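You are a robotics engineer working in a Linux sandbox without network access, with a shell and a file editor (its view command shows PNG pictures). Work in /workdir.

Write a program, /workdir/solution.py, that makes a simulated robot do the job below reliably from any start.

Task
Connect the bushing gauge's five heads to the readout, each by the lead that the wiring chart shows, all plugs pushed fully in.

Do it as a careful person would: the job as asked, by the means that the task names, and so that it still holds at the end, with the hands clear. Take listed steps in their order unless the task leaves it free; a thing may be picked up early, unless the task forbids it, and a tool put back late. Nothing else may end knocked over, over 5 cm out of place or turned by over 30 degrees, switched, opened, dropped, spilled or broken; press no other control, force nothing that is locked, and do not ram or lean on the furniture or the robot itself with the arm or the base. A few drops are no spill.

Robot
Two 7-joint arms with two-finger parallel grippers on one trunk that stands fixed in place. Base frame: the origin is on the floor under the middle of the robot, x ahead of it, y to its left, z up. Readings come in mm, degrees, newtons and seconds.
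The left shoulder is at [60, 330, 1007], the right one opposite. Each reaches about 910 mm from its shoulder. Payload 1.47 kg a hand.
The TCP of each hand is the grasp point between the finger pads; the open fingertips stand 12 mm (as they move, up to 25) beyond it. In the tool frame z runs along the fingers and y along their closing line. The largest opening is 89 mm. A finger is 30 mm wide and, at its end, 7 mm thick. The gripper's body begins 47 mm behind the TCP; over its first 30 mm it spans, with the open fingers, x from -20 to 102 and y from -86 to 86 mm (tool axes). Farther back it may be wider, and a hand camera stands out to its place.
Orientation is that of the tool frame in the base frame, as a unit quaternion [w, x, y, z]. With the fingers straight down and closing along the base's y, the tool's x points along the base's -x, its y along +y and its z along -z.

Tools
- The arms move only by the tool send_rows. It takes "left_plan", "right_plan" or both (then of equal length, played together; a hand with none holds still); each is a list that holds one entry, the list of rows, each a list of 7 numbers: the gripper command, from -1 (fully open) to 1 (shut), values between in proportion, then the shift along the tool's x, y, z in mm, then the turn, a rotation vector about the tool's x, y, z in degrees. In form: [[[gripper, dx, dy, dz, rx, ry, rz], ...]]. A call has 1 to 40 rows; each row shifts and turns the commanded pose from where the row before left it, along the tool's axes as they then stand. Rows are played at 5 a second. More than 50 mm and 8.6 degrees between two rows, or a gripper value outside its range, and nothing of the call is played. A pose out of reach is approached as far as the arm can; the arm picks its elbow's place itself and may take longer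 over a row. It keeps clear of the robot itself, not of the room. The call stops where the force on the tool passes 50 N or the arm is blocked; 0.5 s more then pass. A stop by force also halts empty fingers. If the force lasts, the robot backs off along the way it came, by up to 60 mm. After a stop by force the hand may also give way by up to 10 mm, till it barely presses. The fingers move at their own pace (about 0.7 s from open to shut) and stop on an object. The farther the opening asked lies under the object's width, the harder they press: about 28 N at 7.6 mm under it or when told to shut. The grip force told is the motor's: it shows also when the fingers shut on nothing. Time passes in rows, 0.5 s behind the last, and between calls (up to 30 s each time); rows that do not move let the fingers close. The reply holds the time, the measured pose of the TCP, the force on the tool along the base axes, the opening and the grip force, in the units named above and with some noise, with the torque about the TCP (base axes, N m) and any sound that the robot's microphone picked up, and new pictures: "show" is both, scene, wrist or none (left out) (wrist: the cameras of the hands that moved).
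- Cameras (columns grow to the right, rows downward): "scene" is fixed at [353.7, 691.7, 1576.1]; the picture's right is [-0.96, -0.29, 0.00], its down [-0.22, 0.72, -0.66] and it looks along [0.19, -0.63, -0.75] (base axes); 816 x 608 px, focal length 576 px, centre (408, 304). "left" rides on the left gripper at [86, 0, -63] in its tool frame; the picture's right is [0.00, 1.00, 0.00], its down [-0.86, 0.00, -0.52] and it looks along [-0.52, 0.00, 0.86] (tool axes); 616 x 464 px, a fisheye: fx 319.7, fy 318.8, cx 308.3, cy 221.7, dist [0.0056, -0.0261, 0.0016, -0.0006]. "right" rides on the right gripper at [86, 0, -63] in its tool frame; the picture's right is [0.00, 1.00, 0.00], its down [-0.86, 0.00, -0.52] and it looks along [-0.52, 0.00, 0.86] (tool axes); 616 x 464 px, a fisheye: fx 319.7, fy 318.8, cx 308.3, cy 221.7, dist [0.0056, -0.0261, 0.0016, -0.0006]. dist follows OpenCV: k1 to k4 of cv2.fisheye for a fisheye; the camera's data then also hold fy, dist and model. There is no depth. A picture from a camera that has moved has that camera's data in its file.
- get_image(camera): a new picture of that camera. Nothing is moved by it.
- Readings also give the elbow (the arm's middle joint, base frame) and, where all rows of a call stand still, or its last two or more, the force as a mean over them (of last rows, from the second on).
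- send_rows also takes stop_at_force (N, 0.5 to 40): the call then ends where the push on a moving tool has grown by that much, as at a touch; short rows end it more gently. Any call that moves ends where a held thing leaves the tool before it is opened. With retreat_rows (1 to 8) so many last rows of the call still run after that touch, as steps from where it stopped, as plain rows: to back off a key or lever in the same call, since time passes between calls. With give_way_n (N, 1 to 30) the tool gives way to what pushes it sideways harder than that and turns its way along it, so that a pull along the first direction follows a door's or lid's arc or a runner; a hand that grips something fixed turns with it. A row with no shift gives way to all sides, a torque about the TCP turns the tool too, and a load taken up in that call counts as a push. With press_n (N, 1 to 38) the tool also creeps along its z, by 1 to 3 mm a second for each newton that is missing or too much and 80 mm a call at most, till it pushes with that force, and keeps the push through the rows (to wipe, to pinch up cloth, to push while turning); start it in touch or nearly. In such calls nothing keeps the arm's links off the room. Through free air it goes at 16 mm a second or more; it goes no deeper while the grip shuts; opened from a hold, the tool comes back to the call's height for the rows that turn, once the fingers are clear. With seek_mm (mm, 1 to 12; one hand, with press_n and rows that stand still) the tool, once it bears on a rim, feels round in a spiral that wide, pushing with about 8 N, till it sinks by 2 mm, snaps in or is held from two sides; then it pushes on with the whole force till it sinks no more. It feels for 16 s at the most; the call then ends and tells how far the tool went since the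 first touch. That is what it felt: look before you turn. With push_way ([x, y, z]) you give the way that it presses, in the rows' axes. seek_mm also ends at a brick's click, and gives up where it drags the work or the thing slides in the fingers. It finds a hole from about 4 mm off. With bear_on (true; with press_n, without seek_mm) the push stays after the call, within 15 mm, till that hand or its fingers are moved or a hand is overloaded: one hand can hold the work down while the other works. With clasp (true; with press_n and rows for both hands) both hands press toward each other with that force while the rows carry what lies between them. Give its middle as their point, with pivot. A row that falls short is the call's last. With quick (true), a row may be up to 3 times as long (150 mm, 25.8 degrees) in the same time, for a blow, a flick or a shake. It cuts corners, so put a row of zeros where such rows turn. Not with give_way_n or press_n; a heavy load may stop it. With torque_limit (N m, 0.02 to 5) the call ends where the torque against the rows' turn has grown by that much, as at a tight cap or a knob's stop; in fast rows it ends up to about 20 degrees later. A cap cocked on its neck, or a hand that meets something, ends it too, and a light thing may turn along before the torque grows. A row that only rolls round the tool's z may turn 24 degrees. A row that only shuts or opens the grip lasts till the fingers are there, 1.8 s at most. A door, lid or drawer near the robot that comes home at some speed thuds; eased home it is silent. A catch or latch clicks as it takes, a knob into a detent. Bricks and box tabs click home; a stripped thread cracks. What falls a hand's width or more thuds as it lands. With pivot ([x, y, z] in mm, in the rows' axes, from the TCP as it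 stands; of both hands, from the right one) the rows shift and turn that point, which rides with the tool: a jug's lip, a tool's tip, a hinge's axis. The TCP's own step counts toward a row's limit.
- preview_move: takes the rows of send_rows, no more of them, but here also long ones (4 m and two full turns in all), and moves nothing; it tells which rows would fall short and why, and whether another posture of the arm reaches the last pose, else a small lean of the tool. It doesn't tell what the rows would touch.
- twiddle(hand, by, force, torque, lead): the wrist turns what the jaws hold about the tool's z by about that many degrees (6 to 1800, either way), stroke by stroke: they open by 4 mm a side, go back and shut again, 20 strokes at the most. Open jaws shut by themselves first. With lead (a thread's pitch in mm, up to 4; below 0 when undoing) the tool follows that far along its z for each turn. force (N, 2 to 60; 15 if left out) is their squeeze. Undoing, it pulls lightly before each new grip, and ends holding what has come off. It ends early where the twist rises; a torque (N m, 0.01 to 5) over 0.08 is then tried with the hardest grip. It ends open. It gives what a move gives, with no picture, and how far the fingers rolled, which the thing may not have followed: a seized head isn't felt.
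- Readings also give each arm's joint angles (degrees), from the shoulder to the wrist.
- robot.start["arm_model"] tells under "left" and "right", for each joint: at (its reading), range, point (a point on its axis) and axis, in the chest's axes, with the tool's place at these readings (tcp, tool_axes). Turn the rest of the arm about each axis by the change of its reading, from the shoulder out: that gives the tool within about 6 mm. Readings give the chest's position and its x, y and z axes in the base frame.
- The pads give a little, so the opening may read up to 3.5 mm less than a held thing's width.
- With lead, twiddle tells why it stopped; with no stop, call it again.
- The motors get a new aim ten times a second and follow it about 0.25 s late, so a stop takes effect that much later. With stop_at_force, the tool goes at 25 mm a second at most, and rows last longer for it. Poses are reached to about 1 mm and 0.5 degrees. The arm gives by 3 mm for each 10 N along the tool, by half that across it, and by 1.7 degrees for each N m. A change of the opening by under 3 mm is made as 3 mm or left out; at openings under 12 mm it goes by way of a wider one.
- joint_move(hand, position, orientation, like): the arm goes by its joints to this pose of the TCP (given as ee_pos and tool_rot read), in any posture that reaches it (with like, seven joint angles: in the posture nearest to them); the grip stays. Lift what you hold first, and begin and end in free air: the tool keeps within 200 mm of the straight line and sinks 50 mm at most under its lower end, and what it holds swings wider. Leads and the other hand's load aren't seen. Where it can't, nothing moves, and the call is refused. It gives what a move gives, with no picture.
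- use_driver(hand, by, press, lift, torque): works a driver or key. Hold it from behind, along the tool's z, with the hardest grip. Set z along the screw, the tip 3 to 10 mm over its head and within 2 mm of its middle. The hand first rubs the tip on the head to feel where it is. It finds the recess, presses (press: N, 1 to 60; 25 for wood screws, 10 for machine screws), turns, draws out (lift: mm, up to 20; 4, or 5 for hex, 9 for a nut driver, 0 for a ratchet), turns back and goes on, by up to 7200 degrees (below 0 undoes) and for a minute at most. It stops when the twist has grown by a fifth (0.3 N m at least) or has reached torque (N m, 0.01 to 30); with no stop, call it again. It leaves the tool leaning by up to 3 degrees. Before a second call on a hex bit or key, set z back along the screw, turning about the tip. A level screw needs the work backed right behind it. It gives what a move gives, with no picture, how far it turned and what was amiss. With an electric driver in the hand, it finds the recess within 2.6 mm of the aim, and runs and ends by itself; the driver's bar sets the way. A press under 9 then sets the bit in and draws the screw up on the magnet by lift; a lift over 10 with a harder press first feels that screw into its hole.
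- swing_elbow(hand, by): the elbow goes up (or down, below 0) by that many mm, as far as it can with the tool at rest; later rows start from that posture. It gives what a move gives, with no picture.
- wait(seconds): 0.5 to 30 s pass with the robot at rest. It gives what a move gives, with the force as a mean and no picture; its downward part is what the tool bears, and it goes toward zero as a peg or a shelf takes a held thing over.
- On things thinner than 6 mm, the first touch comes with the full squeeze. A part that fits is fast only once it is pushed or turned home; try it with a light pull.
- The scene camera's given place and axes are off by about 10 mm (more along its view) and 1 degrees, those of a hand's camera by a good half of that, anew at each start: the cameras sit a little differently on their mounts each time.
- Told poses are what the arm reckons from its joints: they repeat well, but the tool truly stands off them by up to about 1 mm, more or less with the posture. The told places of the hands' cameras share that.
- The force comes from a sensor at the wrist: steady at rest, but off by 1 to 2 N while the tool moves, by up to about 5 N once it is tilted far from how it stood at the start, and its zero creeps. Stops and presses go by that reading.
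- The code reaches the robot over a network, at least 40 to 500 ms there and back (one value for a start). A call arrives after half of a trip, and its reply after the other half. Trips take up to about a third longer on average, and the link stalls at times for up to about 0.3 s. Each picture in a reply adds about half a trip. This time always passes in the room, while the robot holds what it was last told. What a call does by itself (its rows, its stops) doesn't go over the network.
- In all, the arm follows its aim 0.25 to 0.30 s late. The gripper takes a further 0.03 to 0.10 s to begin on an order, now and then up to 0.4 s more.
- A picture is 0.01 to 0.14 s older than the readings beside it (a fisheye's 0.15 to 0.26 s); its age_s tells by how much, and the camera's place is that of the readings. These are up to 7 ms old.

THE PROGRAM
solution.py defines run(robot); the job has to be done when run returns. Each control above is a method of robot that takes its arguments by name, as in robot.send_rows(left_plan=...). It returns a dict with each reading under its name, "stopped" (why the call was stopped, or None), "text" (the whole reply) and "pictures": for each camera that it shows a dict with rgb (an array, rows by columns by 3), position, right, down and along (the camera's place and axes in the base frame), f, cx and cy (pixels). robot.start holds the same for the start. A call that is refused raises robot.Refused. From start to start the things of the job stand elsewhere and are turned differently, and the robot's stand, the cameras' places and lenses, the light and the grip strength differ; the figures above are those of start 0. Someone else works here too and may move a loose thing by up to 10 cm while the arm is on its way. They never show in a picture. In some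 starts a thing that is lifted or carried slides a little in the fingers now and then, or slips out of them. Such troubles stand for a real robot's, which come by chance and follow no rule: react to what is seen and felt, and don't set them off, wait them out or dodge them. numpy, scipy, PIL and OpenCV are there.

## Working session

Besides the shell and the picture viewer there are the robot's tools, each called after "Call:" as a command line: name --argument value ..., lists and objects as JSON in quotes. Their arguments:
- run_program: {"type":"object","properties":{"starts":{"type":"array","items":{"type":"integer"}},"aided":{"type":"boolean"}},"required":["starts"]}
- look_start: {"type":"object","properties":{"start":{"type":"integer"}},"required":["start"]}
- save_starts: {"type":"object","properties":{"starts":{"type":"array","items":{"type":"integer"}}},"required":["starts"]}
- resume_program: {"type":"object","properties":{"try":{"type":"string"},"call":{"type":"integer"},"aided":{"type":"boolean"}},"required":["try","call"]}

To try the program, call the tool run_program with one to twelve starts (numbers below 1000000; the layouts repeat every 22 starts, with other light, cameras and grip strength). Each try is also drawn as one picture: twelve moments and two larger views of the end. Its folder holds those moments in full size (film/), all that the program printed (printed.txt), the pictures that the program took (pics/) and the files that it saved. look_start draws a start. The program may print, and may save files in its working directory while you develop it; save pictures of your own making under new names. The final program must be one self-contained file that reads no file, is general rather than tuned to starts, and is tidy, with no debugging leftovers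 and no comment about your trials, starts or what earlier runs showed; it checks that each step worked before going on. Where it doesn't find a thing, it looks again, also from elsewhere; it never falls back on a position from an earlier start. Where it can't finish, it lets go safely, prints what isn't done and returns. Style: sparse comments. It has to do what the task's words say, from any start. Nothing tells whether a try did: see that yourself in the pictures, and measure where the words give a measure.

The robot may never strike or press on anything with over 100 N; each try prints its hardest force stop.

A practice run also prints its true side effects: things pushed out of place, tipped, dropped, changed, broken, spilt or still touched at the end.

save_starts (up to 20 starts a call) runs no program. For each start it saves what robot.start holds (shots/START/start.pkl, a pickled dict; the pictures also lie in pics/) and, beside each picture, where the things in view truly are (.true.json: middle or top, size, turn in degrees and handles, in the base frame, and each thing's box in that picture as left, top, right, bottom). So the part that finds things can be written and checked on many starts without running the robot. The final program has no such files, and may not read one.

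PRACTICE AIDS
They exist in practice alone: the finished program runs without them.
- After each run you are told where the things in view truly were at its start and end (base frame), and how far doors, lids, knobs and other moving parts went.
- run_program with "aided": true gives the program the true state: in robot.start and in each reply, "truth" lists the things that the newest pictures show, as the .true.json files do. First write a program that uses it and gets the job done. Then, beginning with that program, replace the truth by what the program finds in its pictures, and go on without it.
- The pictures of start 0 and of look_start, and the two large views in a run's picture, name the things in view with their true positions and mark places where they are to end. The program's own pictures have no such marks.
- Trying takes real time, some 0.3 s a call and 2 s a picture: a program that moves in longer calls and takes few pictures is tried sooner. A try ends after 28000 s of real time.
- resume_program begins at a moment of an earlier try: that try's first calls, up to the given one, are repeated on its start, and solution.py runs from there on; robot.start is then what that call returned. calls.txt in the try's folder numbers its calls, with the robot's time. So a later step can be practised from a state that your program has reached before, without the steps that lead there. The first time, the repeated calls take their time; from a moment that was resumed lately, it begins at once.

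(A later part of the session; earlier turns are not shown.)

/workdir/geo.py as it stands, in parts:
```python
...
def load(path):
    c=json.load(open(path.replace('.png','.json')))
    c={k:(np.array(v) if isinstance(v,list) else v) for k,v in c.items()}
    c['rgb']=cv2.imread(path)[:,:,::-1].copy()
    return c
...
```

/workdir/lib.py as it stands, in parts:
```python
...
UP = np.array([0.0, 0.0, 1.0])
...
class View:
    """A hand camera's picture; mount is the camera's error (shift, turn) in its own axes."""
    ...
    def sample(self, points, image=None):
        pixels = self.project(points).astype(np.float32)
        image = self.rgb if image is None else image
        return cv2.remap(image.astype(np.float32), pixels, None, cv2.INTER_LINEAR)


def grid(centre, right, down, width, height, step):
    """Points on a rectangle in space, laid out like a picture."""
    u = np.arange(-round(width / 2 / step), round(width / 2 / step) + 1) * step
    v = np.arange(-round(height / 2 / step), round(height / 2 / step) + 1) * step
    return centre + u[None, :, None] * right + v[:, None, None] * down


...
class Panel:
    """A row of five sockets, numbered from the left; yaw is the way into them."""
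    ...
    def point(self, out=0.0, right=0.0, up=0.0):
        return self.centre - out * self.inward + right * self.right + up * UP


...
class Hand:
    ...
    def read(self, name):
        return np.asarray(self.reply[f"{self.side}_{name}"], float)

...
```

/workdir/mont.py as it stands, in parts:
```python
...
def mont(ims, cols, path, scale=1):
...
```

View /workdir/v/a.png

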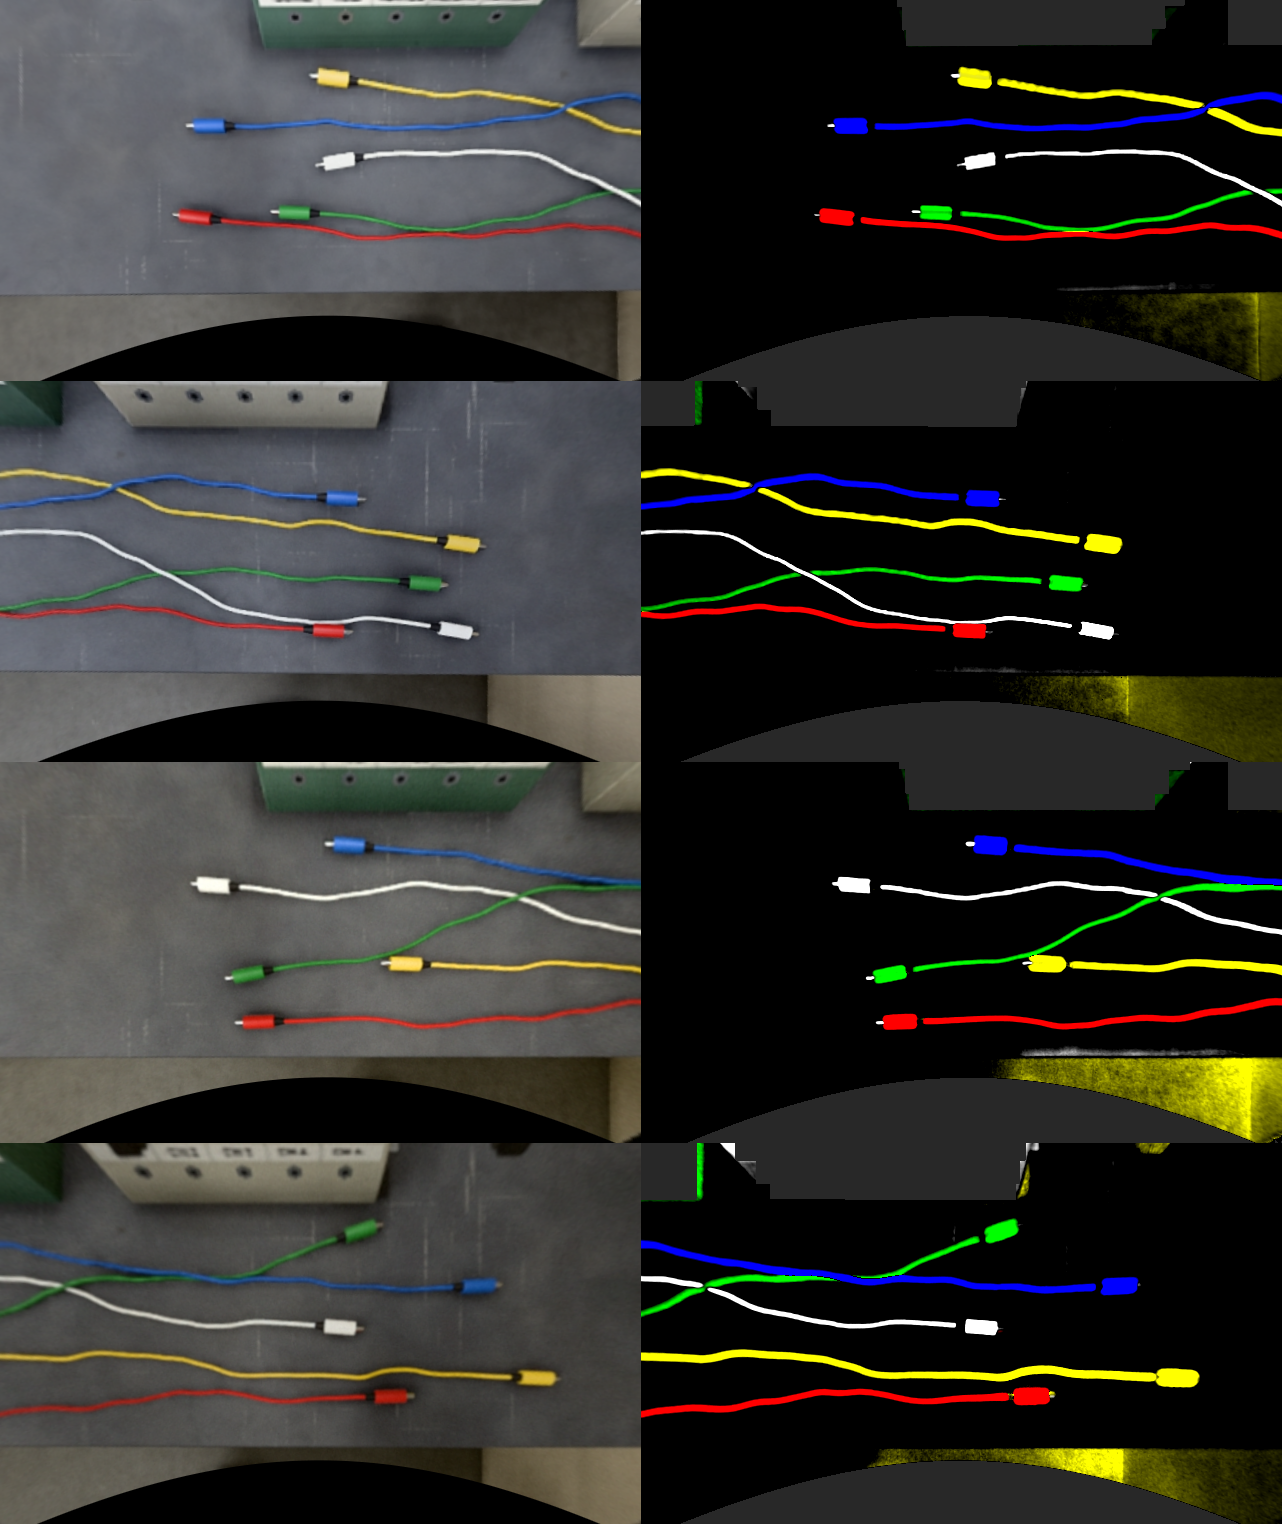

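```bash
cd /workdir && ls && cat build.py && cat parts/p1.py
```

```text
__pycache__
build.py
geo.py
kin.py
lib.py
mont.py
parts
pics
runs
shots
solution.py
start0
t1.py
t2.py
v
xlib.py
import sys
names=[a for a in sys.argv[1:] if not a.startswith('-')]
s=''.join(open(f'parts/{n}.py').read() for n in names)
if '-c' in sys.argv: s=''.join(l for l in s.splitlines(True) if '#DBG' not in l)
open('lib.py' if '-l' in sys.argv else 'solution.py','w').write(s)
"""Wire the bushing gauge's five heads to the readout as the wiring chart shows.

Lengths are in mm, angles in degrees and forces in N, all in the base frame.
"""
import itertools

import cv2
import numpy as np
from scipy import ndimage
from scipy.optimize import least_squares, linear_sum_assignment
from scipy.spatial.transform import Rotation

UP = np.array([0.0, 0.0, 1.0])
FINGERS_DOWN = np.diag([-1.0, 1.0, -1.0])
COLOURS = ("red", "yellow", "green", "blue", "white")

BENCH_HEIGHT = 740.0  # nominal; each hand feels for the true height
SOCKET_PITCH = 45.0
SOCKET_HEIGHT = 40.5
BARREL_RADIUS = 7.3
BARREL_HALF = 15.0
BOOT_END = -25.0  # along a plug, from the middle of its barrel
PIN_END = 24.5
CORD_THICKNESS = 4.6
FINGER_REACH = 25.0  # fingertips beyond the TCP when nearly shut
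MAX_OPENING = 89.0


def dbg(*a): print(*a, file=open('log.txt', 'a'))  #DBG
np.set_printoptions(suppress=True, linewidth=200)  #DBG
class Failure(Exception):
    """A step that did not work."""


def unit(v):
    return v / np.linalg.norm(v, axis=-1, keepdims=True)


def heading(yaw):
    return np.array([np.cos(np.radians(yaw)), np.sin(np.radians(yaw)), 0.0])


def yaw_of(v):
    return float(np.degrees(np.arctan2(v[1], v[0])))


def wrap(angle):
    return (angle + 180.0) % 360.0 - 180.0


def attitude(yaw=0.0, pitch=0.0, roll=0.0):
    """Tool axes: fingers down and camera behind, then rolled, pitched forward and yawed."""
    return Rotation.from_euler("ZYX", [yaw, -pitch, roll], degrees=True).as_matrix() @ FINGERS_DOWN


def disc(radius):
    y, x = np.ogrid[-int(radius):int(radius) + 1, -int(radius):int(radius) + 1]
    return (x * x + y * y <= radius * radius).astype(np.uint8)


# ---------------------------------------------------------------- pictures

class View:
    """A hand camera's picture; mount is the camera's error (shift, turn) in its own axes."""

    def __init__(self, picture, mount=np.zeros(6)):
        self.picture = picture
        self.rgb = np.asarray(picture["rgb"])
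        axes = np.array([picture["right"], picture["down"], picture["along"]], float).T
        self.position = np.asarray(picture["position"], float) + axes @ mount[:3]
        self.axes = axes @ Rotation.from_rotvec(mount[3:], degrees=True).as_matrix()
        self.focal = np.array([picture["f"], picture["fy"]])
        self.centre = np.array([picture["cx"], picture["cy"]])

    def _bend(self, angle):
        k, a = self.picture["dist"], angle * angle
        return 1 + a * (k[0] + a * (k[1] + a * (k[2] + a * k[3])))

    def project(self, points):
        p = (np.asarray(points, float) - self.position) @ self.axes
        radius = np.hypot(p[..., 0], p[..., 1]) + 1e-9
        angle = np.minimum(np.arctan2(radius, p[..., 2]), 1.5)
        return self.centre + self.focal * p[..., :2] * (angle * self._bend(angle) / radius)[..., None]

    def rays(self, pixels):
        p = (np.asarray(pixels, float) - self.centre) / self.focal
        radius = np.linalg.norm(p, axis=-1, keepdims=True) + 1e-9
        angle = radius
        for _ in range(10):
            angle = np.minimum(radius / self._bend(angle), 1.5)
        return np.concatenate([p / radius * np.sin(angle), np.cos(angle)], -1) @ self.axes.T

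    def on_level(self, pixels, z):
        rays = self.rays(pixels)
        return self.position + rays * ((z - self.position[2]) / np.minimum(rays[..., 2], -1e-3))[..., None]

    def sample(self, points, image=None):
        pixels = self.project(points).astype(np.float32)
        image = self.rgb if image is None else image
        return cv2.remap(image.astype(np.float32), pixels, None, cv2.INTER_LINEAR)


def grid(centre, right, down, width, height, step):
    """Points on a rectangle in space, laid out like a picture."""
    u = np.arange(-round(width / 2 / step), round(width / 2 / step) + 1) * step
    v = np.arange(-round(height / 2 / step), round(height / 2 / step) + 1) * step
    return centre + u[None, :, None] * right + v[:, None, None] * down


# ---------------------------------------------------------------- sockets

class Panel:
    """A row of five sockets, numbered from the left; yaw is the way into them."""

    def __init__(self, centre, yaw):
        self.centre, self.yaw = np.asarray(centre, float), yaw
        self.inward, self.right = heading(yaw), heading(yaw - 90)
        self.sockets = self.centre + np.arange(-2, 3)[:, None] * SOCKET_PITCH * self.right

    def point(self, out=0.0, right=0.0, up=0.0):
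        return self.centre - out * self.inward + right * self.right + up * UP


def hole_contrast(grey, step):
    """How much each place looks like a dark hole with a lighter nut all round it."""
    n = int(6 / step) + 1
    y, x = np.mgrid[-n:n + 1, -n:n + 1] * step
    radius, sector = np.hypot(x, y), np.floor(np.arctan2(y, x) / (np.pi / 4)) % 8

    def mean(mask):
        return np.log(cv2.filter2D(grey, -1, (mask / mask.sum()).astype(np.float32)).clip(0) + 10)

    ring = np.array([mean((radius > 3.6) & (radius < 5.8) & (sector == k)) for k in range(8)])
    return (ring.min(0) + ring.mean(0)) / 2 - mean(radius < 2.0) - 0.5 * ring.std(0)


def find_panels(view):
    """Rows of five evenly spaced holes on upright faces ahead of the camera, best first."""
    ahead = unit(view.axes[:, 2] * [1, 1, 0])
    rows = []
    for distance in (170, 220, 285, 370):
        middle = view.position + distance * ahead
        middle[2] = BENCH_HEIGHT + SOCKET_HEIGHT
        points = grid(middle, np.cross(ahead, UP), -UP, 2.4 * distance, 0.3 * distance + 40, 0.7)
        score = hole_contrast(view.sample(points).mean(2), 0.7)
        peaks = np.argwhere((score == ndimage.maximum_filter(score, 15)) & (score > 0.08))
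        peaks = peaks[np.argsort(-score[tuple(peaks.T)])[:70]]
        strength = np.minimum(score[tuple(peaks.T)], 0.6)
        rays = points[tuple(peaks.T)] - view.position
        level = rays / -rays[:, 2:]
        for i, j in itertools.combinations(range(len(peaks)), 2):
            span = level[j] - level[i]
            drop = 4 * SOCKET_PITCH / np.linalg.norm(span)
            centre = drop * (level[i] + level[j]) / 2
            if abs(unit(span) @ ahead) > 0.5 or not 0.8 < centre @ ahead / distance < 1.25:
                continue
            if abs(view.position[2] - drop - BENCH_HEIGHT - SOCKET_HEIGHT) > 20:
                continue
            wanted = unit(level[i] + np.linspace(0, 1, 5)[:, None] * span)
            miss = np.linalg.norm(wanted[:, None] - unit(rays), axis=2) * distance
            if miss.min(1).max() < 1.5:
                inward = np.cross(UP, span) * np.sign(np.cross(UP, span) @ ahead)
                found = strength[miss.argmin(1)]
                rows.append((found.mean() + found.min(), Panel(view.position + centre, yaw_of(inward))))
    panels = []
    for quality, panel in sorted(rows, key=lambda row: -row[0]):
        dbg('   row', round(quality, 2), panel.centre.round(1), round(panel.yaw, 1))  #DBG
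        if quality > 0.3 and all(abs((panel.centre - p.centre) @ p.right) > 200 for p in panels):
            panels.append(panel)
    return panels


def find_hole(view, socket, right, reach):
    """The pixel of the hole that lies within reach of where a socket is expected, or None."""
    points = grid(socket, right, -UP, 2 * reach + 14, 2 * reach + 14, 0.25)
    grey = view.sample(points).mean(2)
    if grey.min() <= 0:
        return None
    score = hole_contrast(grey, 0.25)
    score[np.linalg.norm(points - socket, axis=2) > reach] = 0
    if score.max() < 0.15:
        return None
    hole = points[np.unravel_index(score.argmax(), score.shape)]
    for _ in range(4):
        radius = np.linalg.norm(points - hole, axis=2)
        dark, light = np.median(grey[radius < 1.8]), np.median(grey[(radius > 3.8) & (radius < 5.5)])
        weight = np.clip((0.75 * light + 0.25 * dark - grey) / (0.5 * (light - dark) + 1e-6), 0, 1) * (radius < 4)
        if weight.sum() < 50:
            return None
        hole = np.tensordot(weight, points, 2) / weight.sum()
    return view.project(hole)


def fit_panel(pictures, panel):
    """Fit the panel's place and the camera's mount error together to pictures from several sides."""
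    x = np.r_[np.zeros(6), panel.centre, panel.yaw]

    def residuals(x):
        sockets = Panel(x[6:9], x[9]).sockets
        errors = [(View(picture, x[:6]).project(sockets[list(holes)]) - list(holes.values())).ravel()
                  for picture, holes in seen if holes]
        return np.concatenate(errors + [x[:3] / 10, x[3:6] / 1.2])

    for count, reach in [(k + 1, 13) for k in range(len(pictures))] + [(len(pictures), 3)]:
        panel, seen = Panel(x[6:9], x[9]), []
        for picture in pictures[:count]:
            view = View(picture, x[:6])
            holes = {k: find_hole(view, socket, panel.right, reach) for k, socket in enumerate(panel.sockets)}
            seen.append((picture, {k: pixel for k, pixel in holes.items() if pixel is not None}))
        if sum(len(holes) for _, holes in seen) < 3:
            raise Failure("the sockets were not seen")
        x = least_squares(residuals, x, loss="cauchy", f_scale=1.0).x
    dbg('   fit', x.round(2), [len(h) for _, h in seen], np.abs(residuals(x)[:-6]).mean().round(2), np.abs(residuals(x)[:-6]).max().round(2))  #DBG
    if sum(len(holes) >= 3 for _, holes in seen) < len(pictures) - 2 or np.median(np.abs(residuals(x))) > 1:
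        raise Failure("the pictures of the sockets do not agree")
    return Panel(x[6:9], x[9]), x[:6]
```

```bash
cd /workdir && cat parts/p2.py && cat parts/p4.py && cat parts/x1.py && cat t2.py && cat mont.py geo.py
```

```text
# ---------------------------------------------------------------- leads

HUES = {"red": (335, 25), "yellow": (30, 72), "green": (85, 168), "blue": (190, 250)}


def ramp(x, low, high):
    return np.clip((x - low) / (high - low), 0, 1)


def colour_shares(rgb, ground):
    """For each lead colour, how much each pixel shows it, given the bench's colour there."""
    balanced = (rgb / ground).astype(np.float32)
    hue, _, value = cv2.split(cv2.cvtColor(balanced, cv2.COLOR_RGB2HSV))
    least = balanced.min(-1)
    vivid = ramp((value - least) / (value + 0.35), 0.18, 0.42)
    shares = {name: vivid * ((hue - low) % 360 <= (high - low) % 360) for name, (low, high) in HUES.items()}
    shares["white"] = ramp(least, 1.35, 2.0) * (1 - vivid)
    return shares


class Plug:
    """A plug: the middle of its barrel and the way that its pin points."""

    def __init__(self, colour, centre, yaw, pitch=0.0):
        self.colour, self.centre, self.yaw, self.pitch = colour, np.asarray(centre, float), yaw, pitch
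        self.axis = heading(yaw) * np.cos(np.radians(pitch)) + UP * np.sin(np.radians(pitch))
        self.misfit = 0.0

    def outline(self, eye, rays, radius, start, end):
        """How far inside a cylinder on the plug's axis each ray passes."""
        offset = eye - self.centre
        along, offset_along = rays @ self.axis, offset @ self.axis
        across, offset_across = rays - along[..., None] * self.axis, offset - offset_along * self.axis
        slant = np.sqrt(1 - along ** 2)
        nearest = -(across @ offset_across) / slant ** 2
        miss = np.linalg.norm(offset_across + nearest[..., None] * across, axis=-1)
        station = offset_along + nearest * along
        chord = np.sqrt(np.maximum(radius ** 2 - miss ** 2, 0)) * np.abs(along)
        return np.minimum(radius - miss, chord + slant * np.minimum(station - start, end - station))

    def painted(self, eye, rays, blur):
        """How much of the lead's colour each ray would meet."""
        barrel, boot, cord = (ramp(self.outline(eye, rays, *part), -blur, blur) for part in (
            (BARREL_RADIUS, -BARREL_HALF, BARREL_HALF), (4.0, BOOT_END, -BARREL_HALF), (2.3, -60, BOOT_END)))
        if (eye - self.centre) @ self.axis < -BARREL_HALF:
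            return np.maximum(cord, barrel * (1 - boot))
        return np.maximum(barrel, cord * (1 - boot))


class Plan:
    """A picture laid out on the bench top, with the colours of the leads picked out."""

    def __init__(self, view, bench, centre, yaw, width, depth, step):
        self.view, self.bench, self.step = view, bench, step
        centre = np.array([centre[0], centre[1], bench.height + BARREL_RADIUS])
        self.points = grid(centre, heading(yaw - 90), -heading(yaw), width, depth, step)
        self.rays = unit(self.points - view.position)
        self.rgb = view.sample(self.points)
        self.seen = (self.rgb.max(2) > 0) & ~bench.hidden(view.position, self.points)
        ground = np.median(self.rgb[self.seen & (self.rgb.max(2) > 30)], axis=0) + 1
        grey = np.where(self.seen, (self.rgb / ground).min(2), 1).astype(np.float32)
        coarse = ndimage.percentile_filter(grey[::int(4 / step), ::int(4 / step)], 45, 13)
        light = cv2.resize(cv2.blur(coarse, (5, 5)), grey.shape[::-1]).clip(0.6, 1.6)
        self.shares = {name: share * self.seen
                       for name, share in colour_shares(self.rgb, ground * light[..., None]).items()}

    def others(self, colour):
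        return np.max([share for name, share in self.shares.items() if name != colour], axis=0)

    def fit_plug(self, plug):
        """The plug moved and turned on the bench to where it matches the picture best."""
        own, covered = self.shares[plug.colour], self.others(plug.colour)
        for blur in (2.0, 0.8):
            offset = self.points - plug.centre
            near = (np.abs(offset @ plug.axis + 4) < 31) & (np.abs(offset @ heading(plug.yaw + 90)) < 14) & self.seen
            if near.sum() * self.step ** 2 < 800:
                return None
            rays, shown, weight = self.rays[near], own[near], 1 - 0.8 * covered[near]

            def placed(x):
                return Plug(plug.colour, [x[0], x[1], plug.centre[2]], x[2])

            def residuals(x):
                return weight * (placed(x).painted(self.view.position, rays, blur) - shown)

            fit = least_squares(residuals, [*plug.centre[:2], plug.yaw], diff_step=None, x_scale=[1, 1, 3],
                                max_nfev=15, xtol=1e-5)
            plug = placed(fit.x)
        painted = plug.painted(self.view.position, rays, blur)
        plug.misfit = float((fit.fun ** 2).sum() / (weight ** 2 * painted).sum().clip(1))
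        return plug if (painted * shown).sum() * self.step ** 2 > 200 else None

    def plugs(self, colour):
        """The plugs of this colour that lie on the bench, best match first."""
        own = self.shares[colour].astype(np.float32)
        filled = cv2.morphologyEx(own, cv2.MORPH_CLOSE, disc(4 / self.step))
        thick = cv2.morphologyEx((filled > 0.5).astype(np.uint8), cv2.MORPH_OPEN, disc(4.5 / self.step))
        labels, count = ndimage.label(thick)
        found = []
        for k in range(1, count + 1):
            blob = self.points[labels == k]
            if not 120 < len(blob) * self.step ** 2 < 1500:
                continue
            yaw = yaw_of(np.linalg.eigh(np.cov(blob[:, :2].T))[1][:, 1])
            fits = [self.fit_plug(Plug(colour, blob.mean(0), yaw + turn)) for turn in (0, 180)]
            found += sorted((plug for plug in fits if plug), key=lambda plug: plug.misfit)[:1]
            dbg('     ', colour, [(p.centre[:2].round(1).tolist(), round(wrap(p.yaw), 1), round(p.misfit, 2)) for p in fits if p])  #DBG
        return sorted((plug for plug in found if plug.misfit < 0.4), key=lambda plug: plug.misfit)


class Bench:
    """The bench top and the boxes on it."""

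    BOX_HALF_WIDTH, BOX_DEPTH, BOX_HEIGHT = 122.0, 165.0, 72.0

    def __init__(self, panels):
        self.panels = panels
        self.height = np.mean([panel.centre[2] for panel in panels]) - SOCKET_HEIGHT

    def box_distance(self, points):
        """Level distance from the nearest box."""
        distances = []
        for panel in self.panels:
            offset = points - panel.point(-self.BOX_DEPTH / 2)
            distances.append(np.hypot((np.abs(offset @ panel.inward) - self.BOX_DEPTH / 2).clip(0),
                                      (np.abs(offset @ panel.right) - self.BOX_HALF_WIDTH).clip(0)))
        return np.min(distances, axis=0)

    def hidden(self, eye, points):
        """Where a box stands between the eye and points on the bench."""
        climb = (eye - points) / (eye[2] - points[..., 2:])
        return np.any([self.box_distance(points + climb * rise) < 1 for rise in (0, 20, 45, 70, 110)], axis=0)


# ---------------------------------------------------------------- motion

class Hand:
    """One arm with its gripper and camera. It keeps the commanded pose, from which rows start."""

    CAMERA = np.array([86.0, 0.0, -63.0])

    def __init__(self, robot, side):
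        self.robot, self.side = robot, side
        self.outward = 1 if side == "left" else -1
        self.mount = np.zeros(6)
        self.reply = robot.start
        self.position, self.axes = self.measured()
        self.grip = self.command_for(self.read("opening"))

    def read(self, name):
        return np.asarray(self.reply[f"{self.side}_{name}"], float)

    def measured(self):
        return self.read("ee_pos"), Rotation.from_quat(np.roll(self.read("tool_rot"), -1)).as_matrix()

    @staticmethod
    def command_for(opening):
        return float(np.clip(1 - 2 * opening / MAX_OPENING, -1, 1))

    def send(self, rows, **options):
        self.reply = self.robot.send_rows(**{f"{self.side}_plan": [rows]}, **options)
        return self.reply["stopped"]

    def still(self, count):
        return [[self.grip, 0, 0, 0, 0, 0, 0] for _ in range(count)]

    def move(self, *poses, step=40.0, settle=1, **options):
        """Go straight through poses (position, axes). Returns whether the call ran to its end."""
        rows, position, axes = [], self.position, self.axes
        for goal, goal_axes in poses:
            turn = Rotation.from_matrix(axes.T @ goal_axes).as_rotvec(degrees=True)
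            count = int(max(np.linalg.norm(goal - position) / step, np.linalg.norm(turn) / 8.0)) + 1
            for _ in range(count):
                rows.append([self.grip, *map(float, axes.T @ (goal - position) / count), *map(float, turn / count)])
                axes = axes @ Rotation.from_rotvec(turn / count, degrees=True).as_matrix()
            position = goal
        rows += self.still(settle)
        for first in range(0, len(rows), 40):
            last = first + 40 >= len(rows)
            stopped = self.send(rows[first:first + 40], **{k: v for k, v in options.items() if last or k != "show"})
            if stopped:
                break
        now, now_axes = self.measured()
        dbg('      mv', self.side[0], self.reply['t'], position.round(1), (now - position).round(1), self.read('force'), self.read('opening'), (stopped or '')[:90], 'snap' if 'snap' in self.reply['text'] else '')  #DBG
        astray = np.linalg.norm(now - position) > 4 or Rotation.from_matrix(now_axes.T @ axes).magnitude() > 0.04
        if stopped or (astray and np.linalg.norm(self.read("force")) < 4):
            self.position, self.axes = now, now_axes
            return False
        self.position, self.axes = position, axes
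        return True

    def go(self, *poses, **options):
        """Move through free air and make sure that the hand arrived."""
        if self.move(*poses, **options):
            return
        if self.reply["stopped"] or not self.move(poses[-1], **options):
            raise Failure(f"the {self.side} hand did not reach {np.round(poses[-1][0])}")

    def look(self, *poses):
        """A picture from the last of poses, or from here."""
        if poses:
            self.go(*poses, settle=2, show="wrist")
            return View(self.reply["pictures"][self.side], self.mount)
        return View(self.robot.get_image(camera=self.side)["pictures"][self.side], self.mount)

    def camera_at(self, position, yaw, pitch):
        axes = attitude(yaw, pitch)
        return position - axes @ self.CAMERA, axes

    def open_to(self, opening, **options):
        self.grip = self.command_for(opening)
        self.send(self.still(1), **options)


def run(robot):
    L=Hand(robot,'left');R=Hand(robot,'right')
    for h in (R,L):
        q=Rotation.from_matrix(attitude(30*h.outward)).as_quat()
        h.reply=robot.joint_move(hand=h.side,position=[520,330*h.outward,980],orientation=np.roll(q,1).tolist(),like=[-25,-2,25,117,1,65,-151])
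        h.position,h.axes=h.measured()
        print(h.reply['t'],h.position,h.read('joint angles'),h.read('elbow'),h.reply['stopped'])
    def g(h,p,*a,**k):
        ok=h.move((np.array(p,float),attitude(*a)),**k);print(p,a,ok,h.measured()[0],h.read('joint angles'),h.read('elbow'),h.read('opening'))
    L.grip=L.command_for(20)
    g(L,[550,456,800],90);g(L,[560,400,830],0);g(L,[608,400,800],0);g(L,[560,400,830],0);g(L,[608,220,800],0);g(L,[430,500,800],90);g(L,[608,400,800],0)
    for w in (20,0):
      L.open_to(w)
      for roll in (0,10,20,30):
        z=748+25*np.cos(np.radians(roll))+17*np.sin(np.radians(roll))
        g(L,[560,300,z],90,0,-roll)
        L.move((np.array([640,300,z]),attitude(90,0,-roll)),step=5,stop_at_force=3)
        P,A=L.measured();print('  w',w,'roll',roll,'tip',(P+25*A[:,2]).round(1),A[:,2].round(2),L.read('torque'))
        g(L,[560,300,z],90,0,-roll)
    g(L,[520,330,980],30)
    g(R,[590,-134,800],-90);g(R,[608,80,800],0);g(R,[420,-80,800],-90);g(R,[608,-100,800],0);g(R,[460,-490,800],-90);g(R,[608,-300,800],0)
from geo import load
import lib,glob,json,time,re
from lib import *
from mont import mont
lib.dbg=print
ims=[]
for s in (0,1,2,10):
    d=f'runs/009_start{s}/'
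    fits=[np.array(re.sub(r'\s+',' ',m).split(),float) for m in re.findall(r'fit \[(.*?)\]',open(d+'printed.txt').read(),re.S)]
    bench=Bench([Panel(f[6:9],f[9]) for f in fits])
    T=[t for c in ('scene','left','right') for t in json.load(open(f'shots/{s}/pics/000_{c}.true.json'))['things'] if 'plug' in t['name']]
    for side,f,k in (('left',fits[0],-1),('right',fits[1],-3)):
        v=View(load(sorted(glob.glob(d+f'pics/*_{side}.png'))[k]),f[:6])
        t=time.time();lib.dbg=print if s==10 else (lambda *a:0)
        P=Plan(v,bench,v.position+[80,0,0],0,640,380,1.0)
        for c in COLOURS:
            for p in P.plugs(c):
                e=min((p.centre-t['centre'] for t in T if c in t['name']),key=np.linalg.norm)
                print(s,side,c,p.centre.round(),e.round(1),round(wrap(p.yaw)),round(p.misfit,2))
        print(time.time()-t)
        if s in(1,10):
            o=sum(P.shares[c][...,None]*np.array(k) for c,k in zip(COLOURS,[(0,0,255),(0,255,255),(0,255,0),(255,0,0),(255,255,255)]))
            ims+=[P.rgb[...,::-1].astype('uint8'),(o+40*~P.seen[...,None]).clip(0,255).astype('uint8')]
mont(ims,2,'v/a.png')
import sys, cv2, numpy as np
def mont(ims, cols, path, scale=1):
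    h=max(i.shape[0] for i in ims); w=max(i.shape[1] for i in ims)
    rows=(len(ims)+cols-1)//cols
    o=np.zeros((rows*h,cols*w,3),np.uint8)
    for k,i in enumerate(ims):
        if i.ndim==2: i=np.dstack([i]*3)
        o[k//cols*h:k//cols*h+i.shape[0],k%cols*w:k%cols*w+i.shape[1]]=i
    if scale!=1: o=cv2.resize(o,None,fx=scale,fy=scale,interpolation=cv2.INTER_CUBIC if scale>1 else cv2.INTER_AREA)
    cv2.imwrite(path,o)
if __name__=='__main__':
    mont([cv2.imread(p) for p in sys.argv[4:]],int(sys.argv[2]),sys.argv[1],float(sys.argv[3]))
import json, cv2, numpy as np
def load(path):
    c=json.load(open(path.replace('.png','.json')))
    c={k:(np.array(v) if isinstance(v,list) else v) for k,v in c.items()}
    c['rgb']=cv2.imread(path)[:,:,::-1].copy()
    return c
def project(c,P):
    d=np.asarray(P,float)-c['position']
    x,y,z=d@c['right'],d@c['down'],d@c['along']
    if 'dist' not in c: return np.stack([c['cx']+c['f']*x/z,c['cy']+c['f']*y/z],-1)
    r=np.hypot(x,y)+1e-9; t=np.arctan2(r,z); k=c['dist']
    s=t*(1+k[0]*t**2+k[1]*t**4+k[2]*t**6+k[3]*t**8)/r
    return np.stack([c['cx']+c['f']*x*s,c['cy']+c['fy']*y*s],-1)
def ray(c,uv):
    uv=np.asarray(uv,float)
    x=(uv[...,0]-c['cx'])/c['f'];y=(uv[...,1]-c['cy'])/c.get('fy',c['f'])
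    if 'dist' in c:
        r=np.hypot(x,y)+1e-9;t=r.copy();k=c['dist']
        for _ in range(12): t=r/(1+k[0]*t**2+k[1]*t**4+k[2]*t**6+k[3]*t**8)
        x,y,z=x/r*np.sin(t),y/r*np.sin(t),np.cos(t)
    else: z=np.ones_like(x)
    d=x[...,None]*c['right']+y[...,None]*c['down']+z[...,None]*c['along']
    return d/np.linalg.norm(d,axis=-1,keepdims=True)
def tri(obs):
    A=np.zeros((3,3));b=np.zeros(3)
    for c,uv in obs:
        d=ray(c,uv);M=np.eye(3)-np.outer(d,d);A+=M;b+=M@c['position']
    P=np.linalg.solve(A,b)
    return P,[np.round(project(c,P)-uv,1) for c,uv in obs]
def plane(c,o,u,v,w,h,s):
    g=np.asarray(o,float)+(np.arange(int(w*s))/s)[None,:,None]*np.asarray(u,float)+(np.arange(int(h*s))/s)[:,None,None]*np.asarray(v,float)
    m=project(c,g).astype(np.float32)
    return cv2.remap(c['rgb'],m[...,0],m[...,1],cv2.INTER_CUBIC)
```

```bash
cd /workdir && ls runs | tail -30; ls runs/009_start0/pics; python mont.py v/a.png 3 0.8 $(for s in 0 1 10; do ls runs/009_start$s/pics/*_right.png | tail -2;  ls runs/009_start$s/pics/*_right.png | sed -n 3p; done)
```

```text
003_start0
004_start0
005_start0
006_start0
007_start0
008_start0
009_start0
009_start1
009_start10
009_start15
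009_start2
009_start4
010_start4
011_start11
000_left.json
000_left.png
000_right.json
000_right.png
000_scene.json
000_scene.png
002_left.json
002_left.png
003_left.json
003_left.png
005_left.json
005_left.png
006_left.json
006_left.png
007_left.json
007_left.png
009_left.json
009_left.png
010_left.json
010_left.png
013_right.json
013_right.png
015_right.json
015_right.png
016_right.json
016_right.png
017_right.json
017_right.png
019_right.json
019_right.png
020_right.json
020_right.png
021_right.json
021_right.png
023_right.json
023_right.png
024_right.json
024_right.png
```

View /workdir/v/a.png

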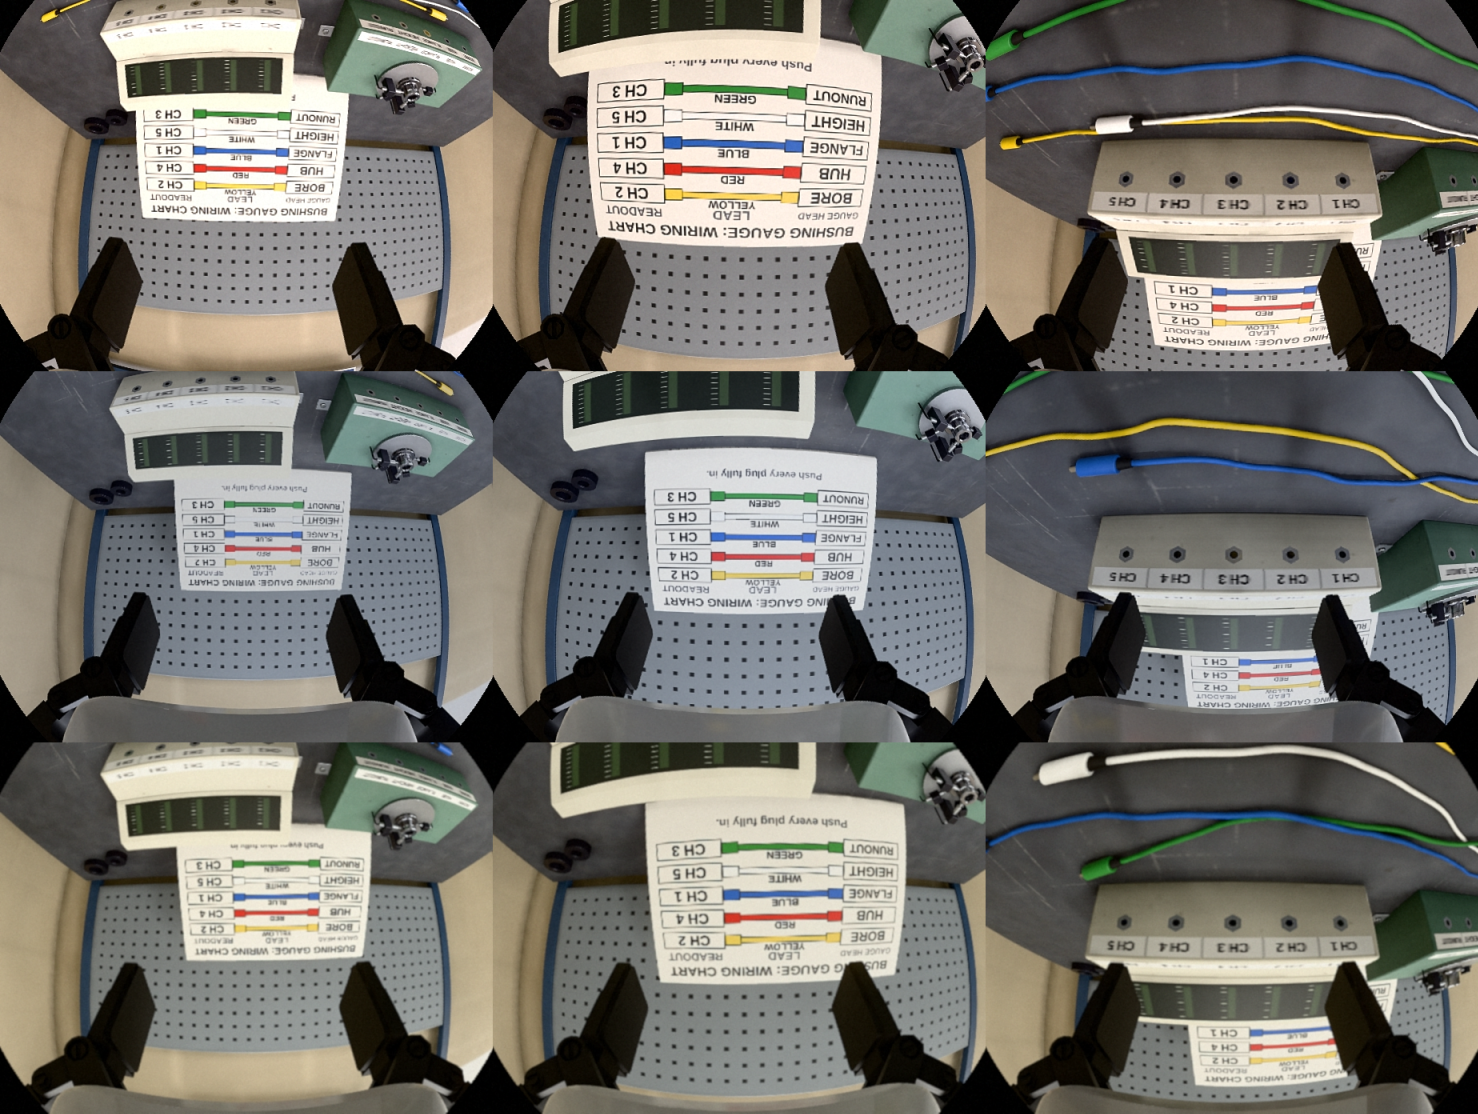

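View /workdir/start0/pics/000_scene.png

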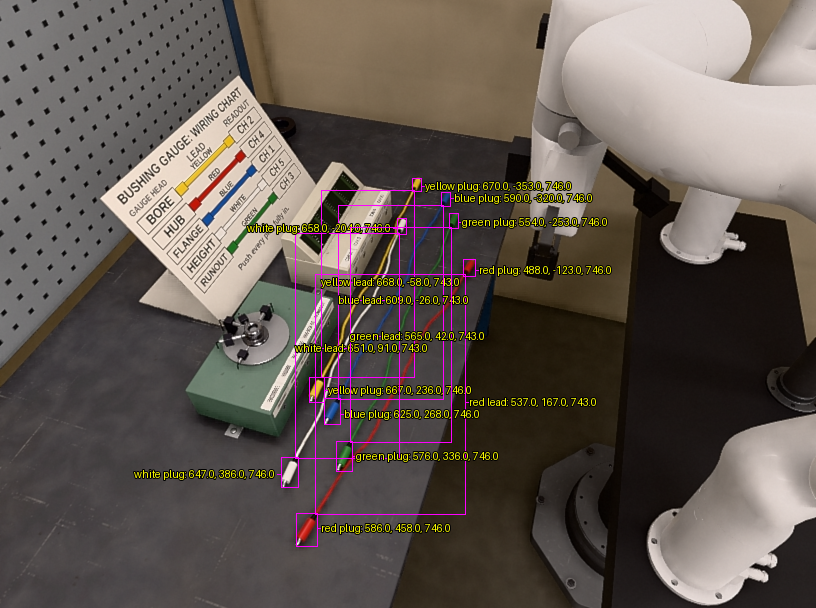

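```bash
cd /workdir && cat > t3.py <<'E'
from geo import load
import lib,glob,json,time,re
from lib import *
from mont import mont
ims=[]
for s in (0,1,2,10):
    d=f'runs/009_start{s}/'
    fits=[np.array(re.sub(r'\s+',' ',m).split(),float) for m in re.findall(r'fit \[(.*?)\]',open(d+'printed.txt').read(),re.S)]
    for side,f in (('left',fits[0]),('right',fits[1])):
        v=View(load(sorted(glob.glob(d+f'pics/*_{side}.png'))[2]),f[:6])
        p=Panel(f[6:9],f[9])
        ims.append(v.sample(grid(p.point(0,0,10),p.right,-UP,250,55,0.33))[...,::-1].astype('uint8'))
mont(ims,2,'v/a.png')
E
python build.py -l p1 p2 p4 && python t3.py
```

```text
(no output)
```

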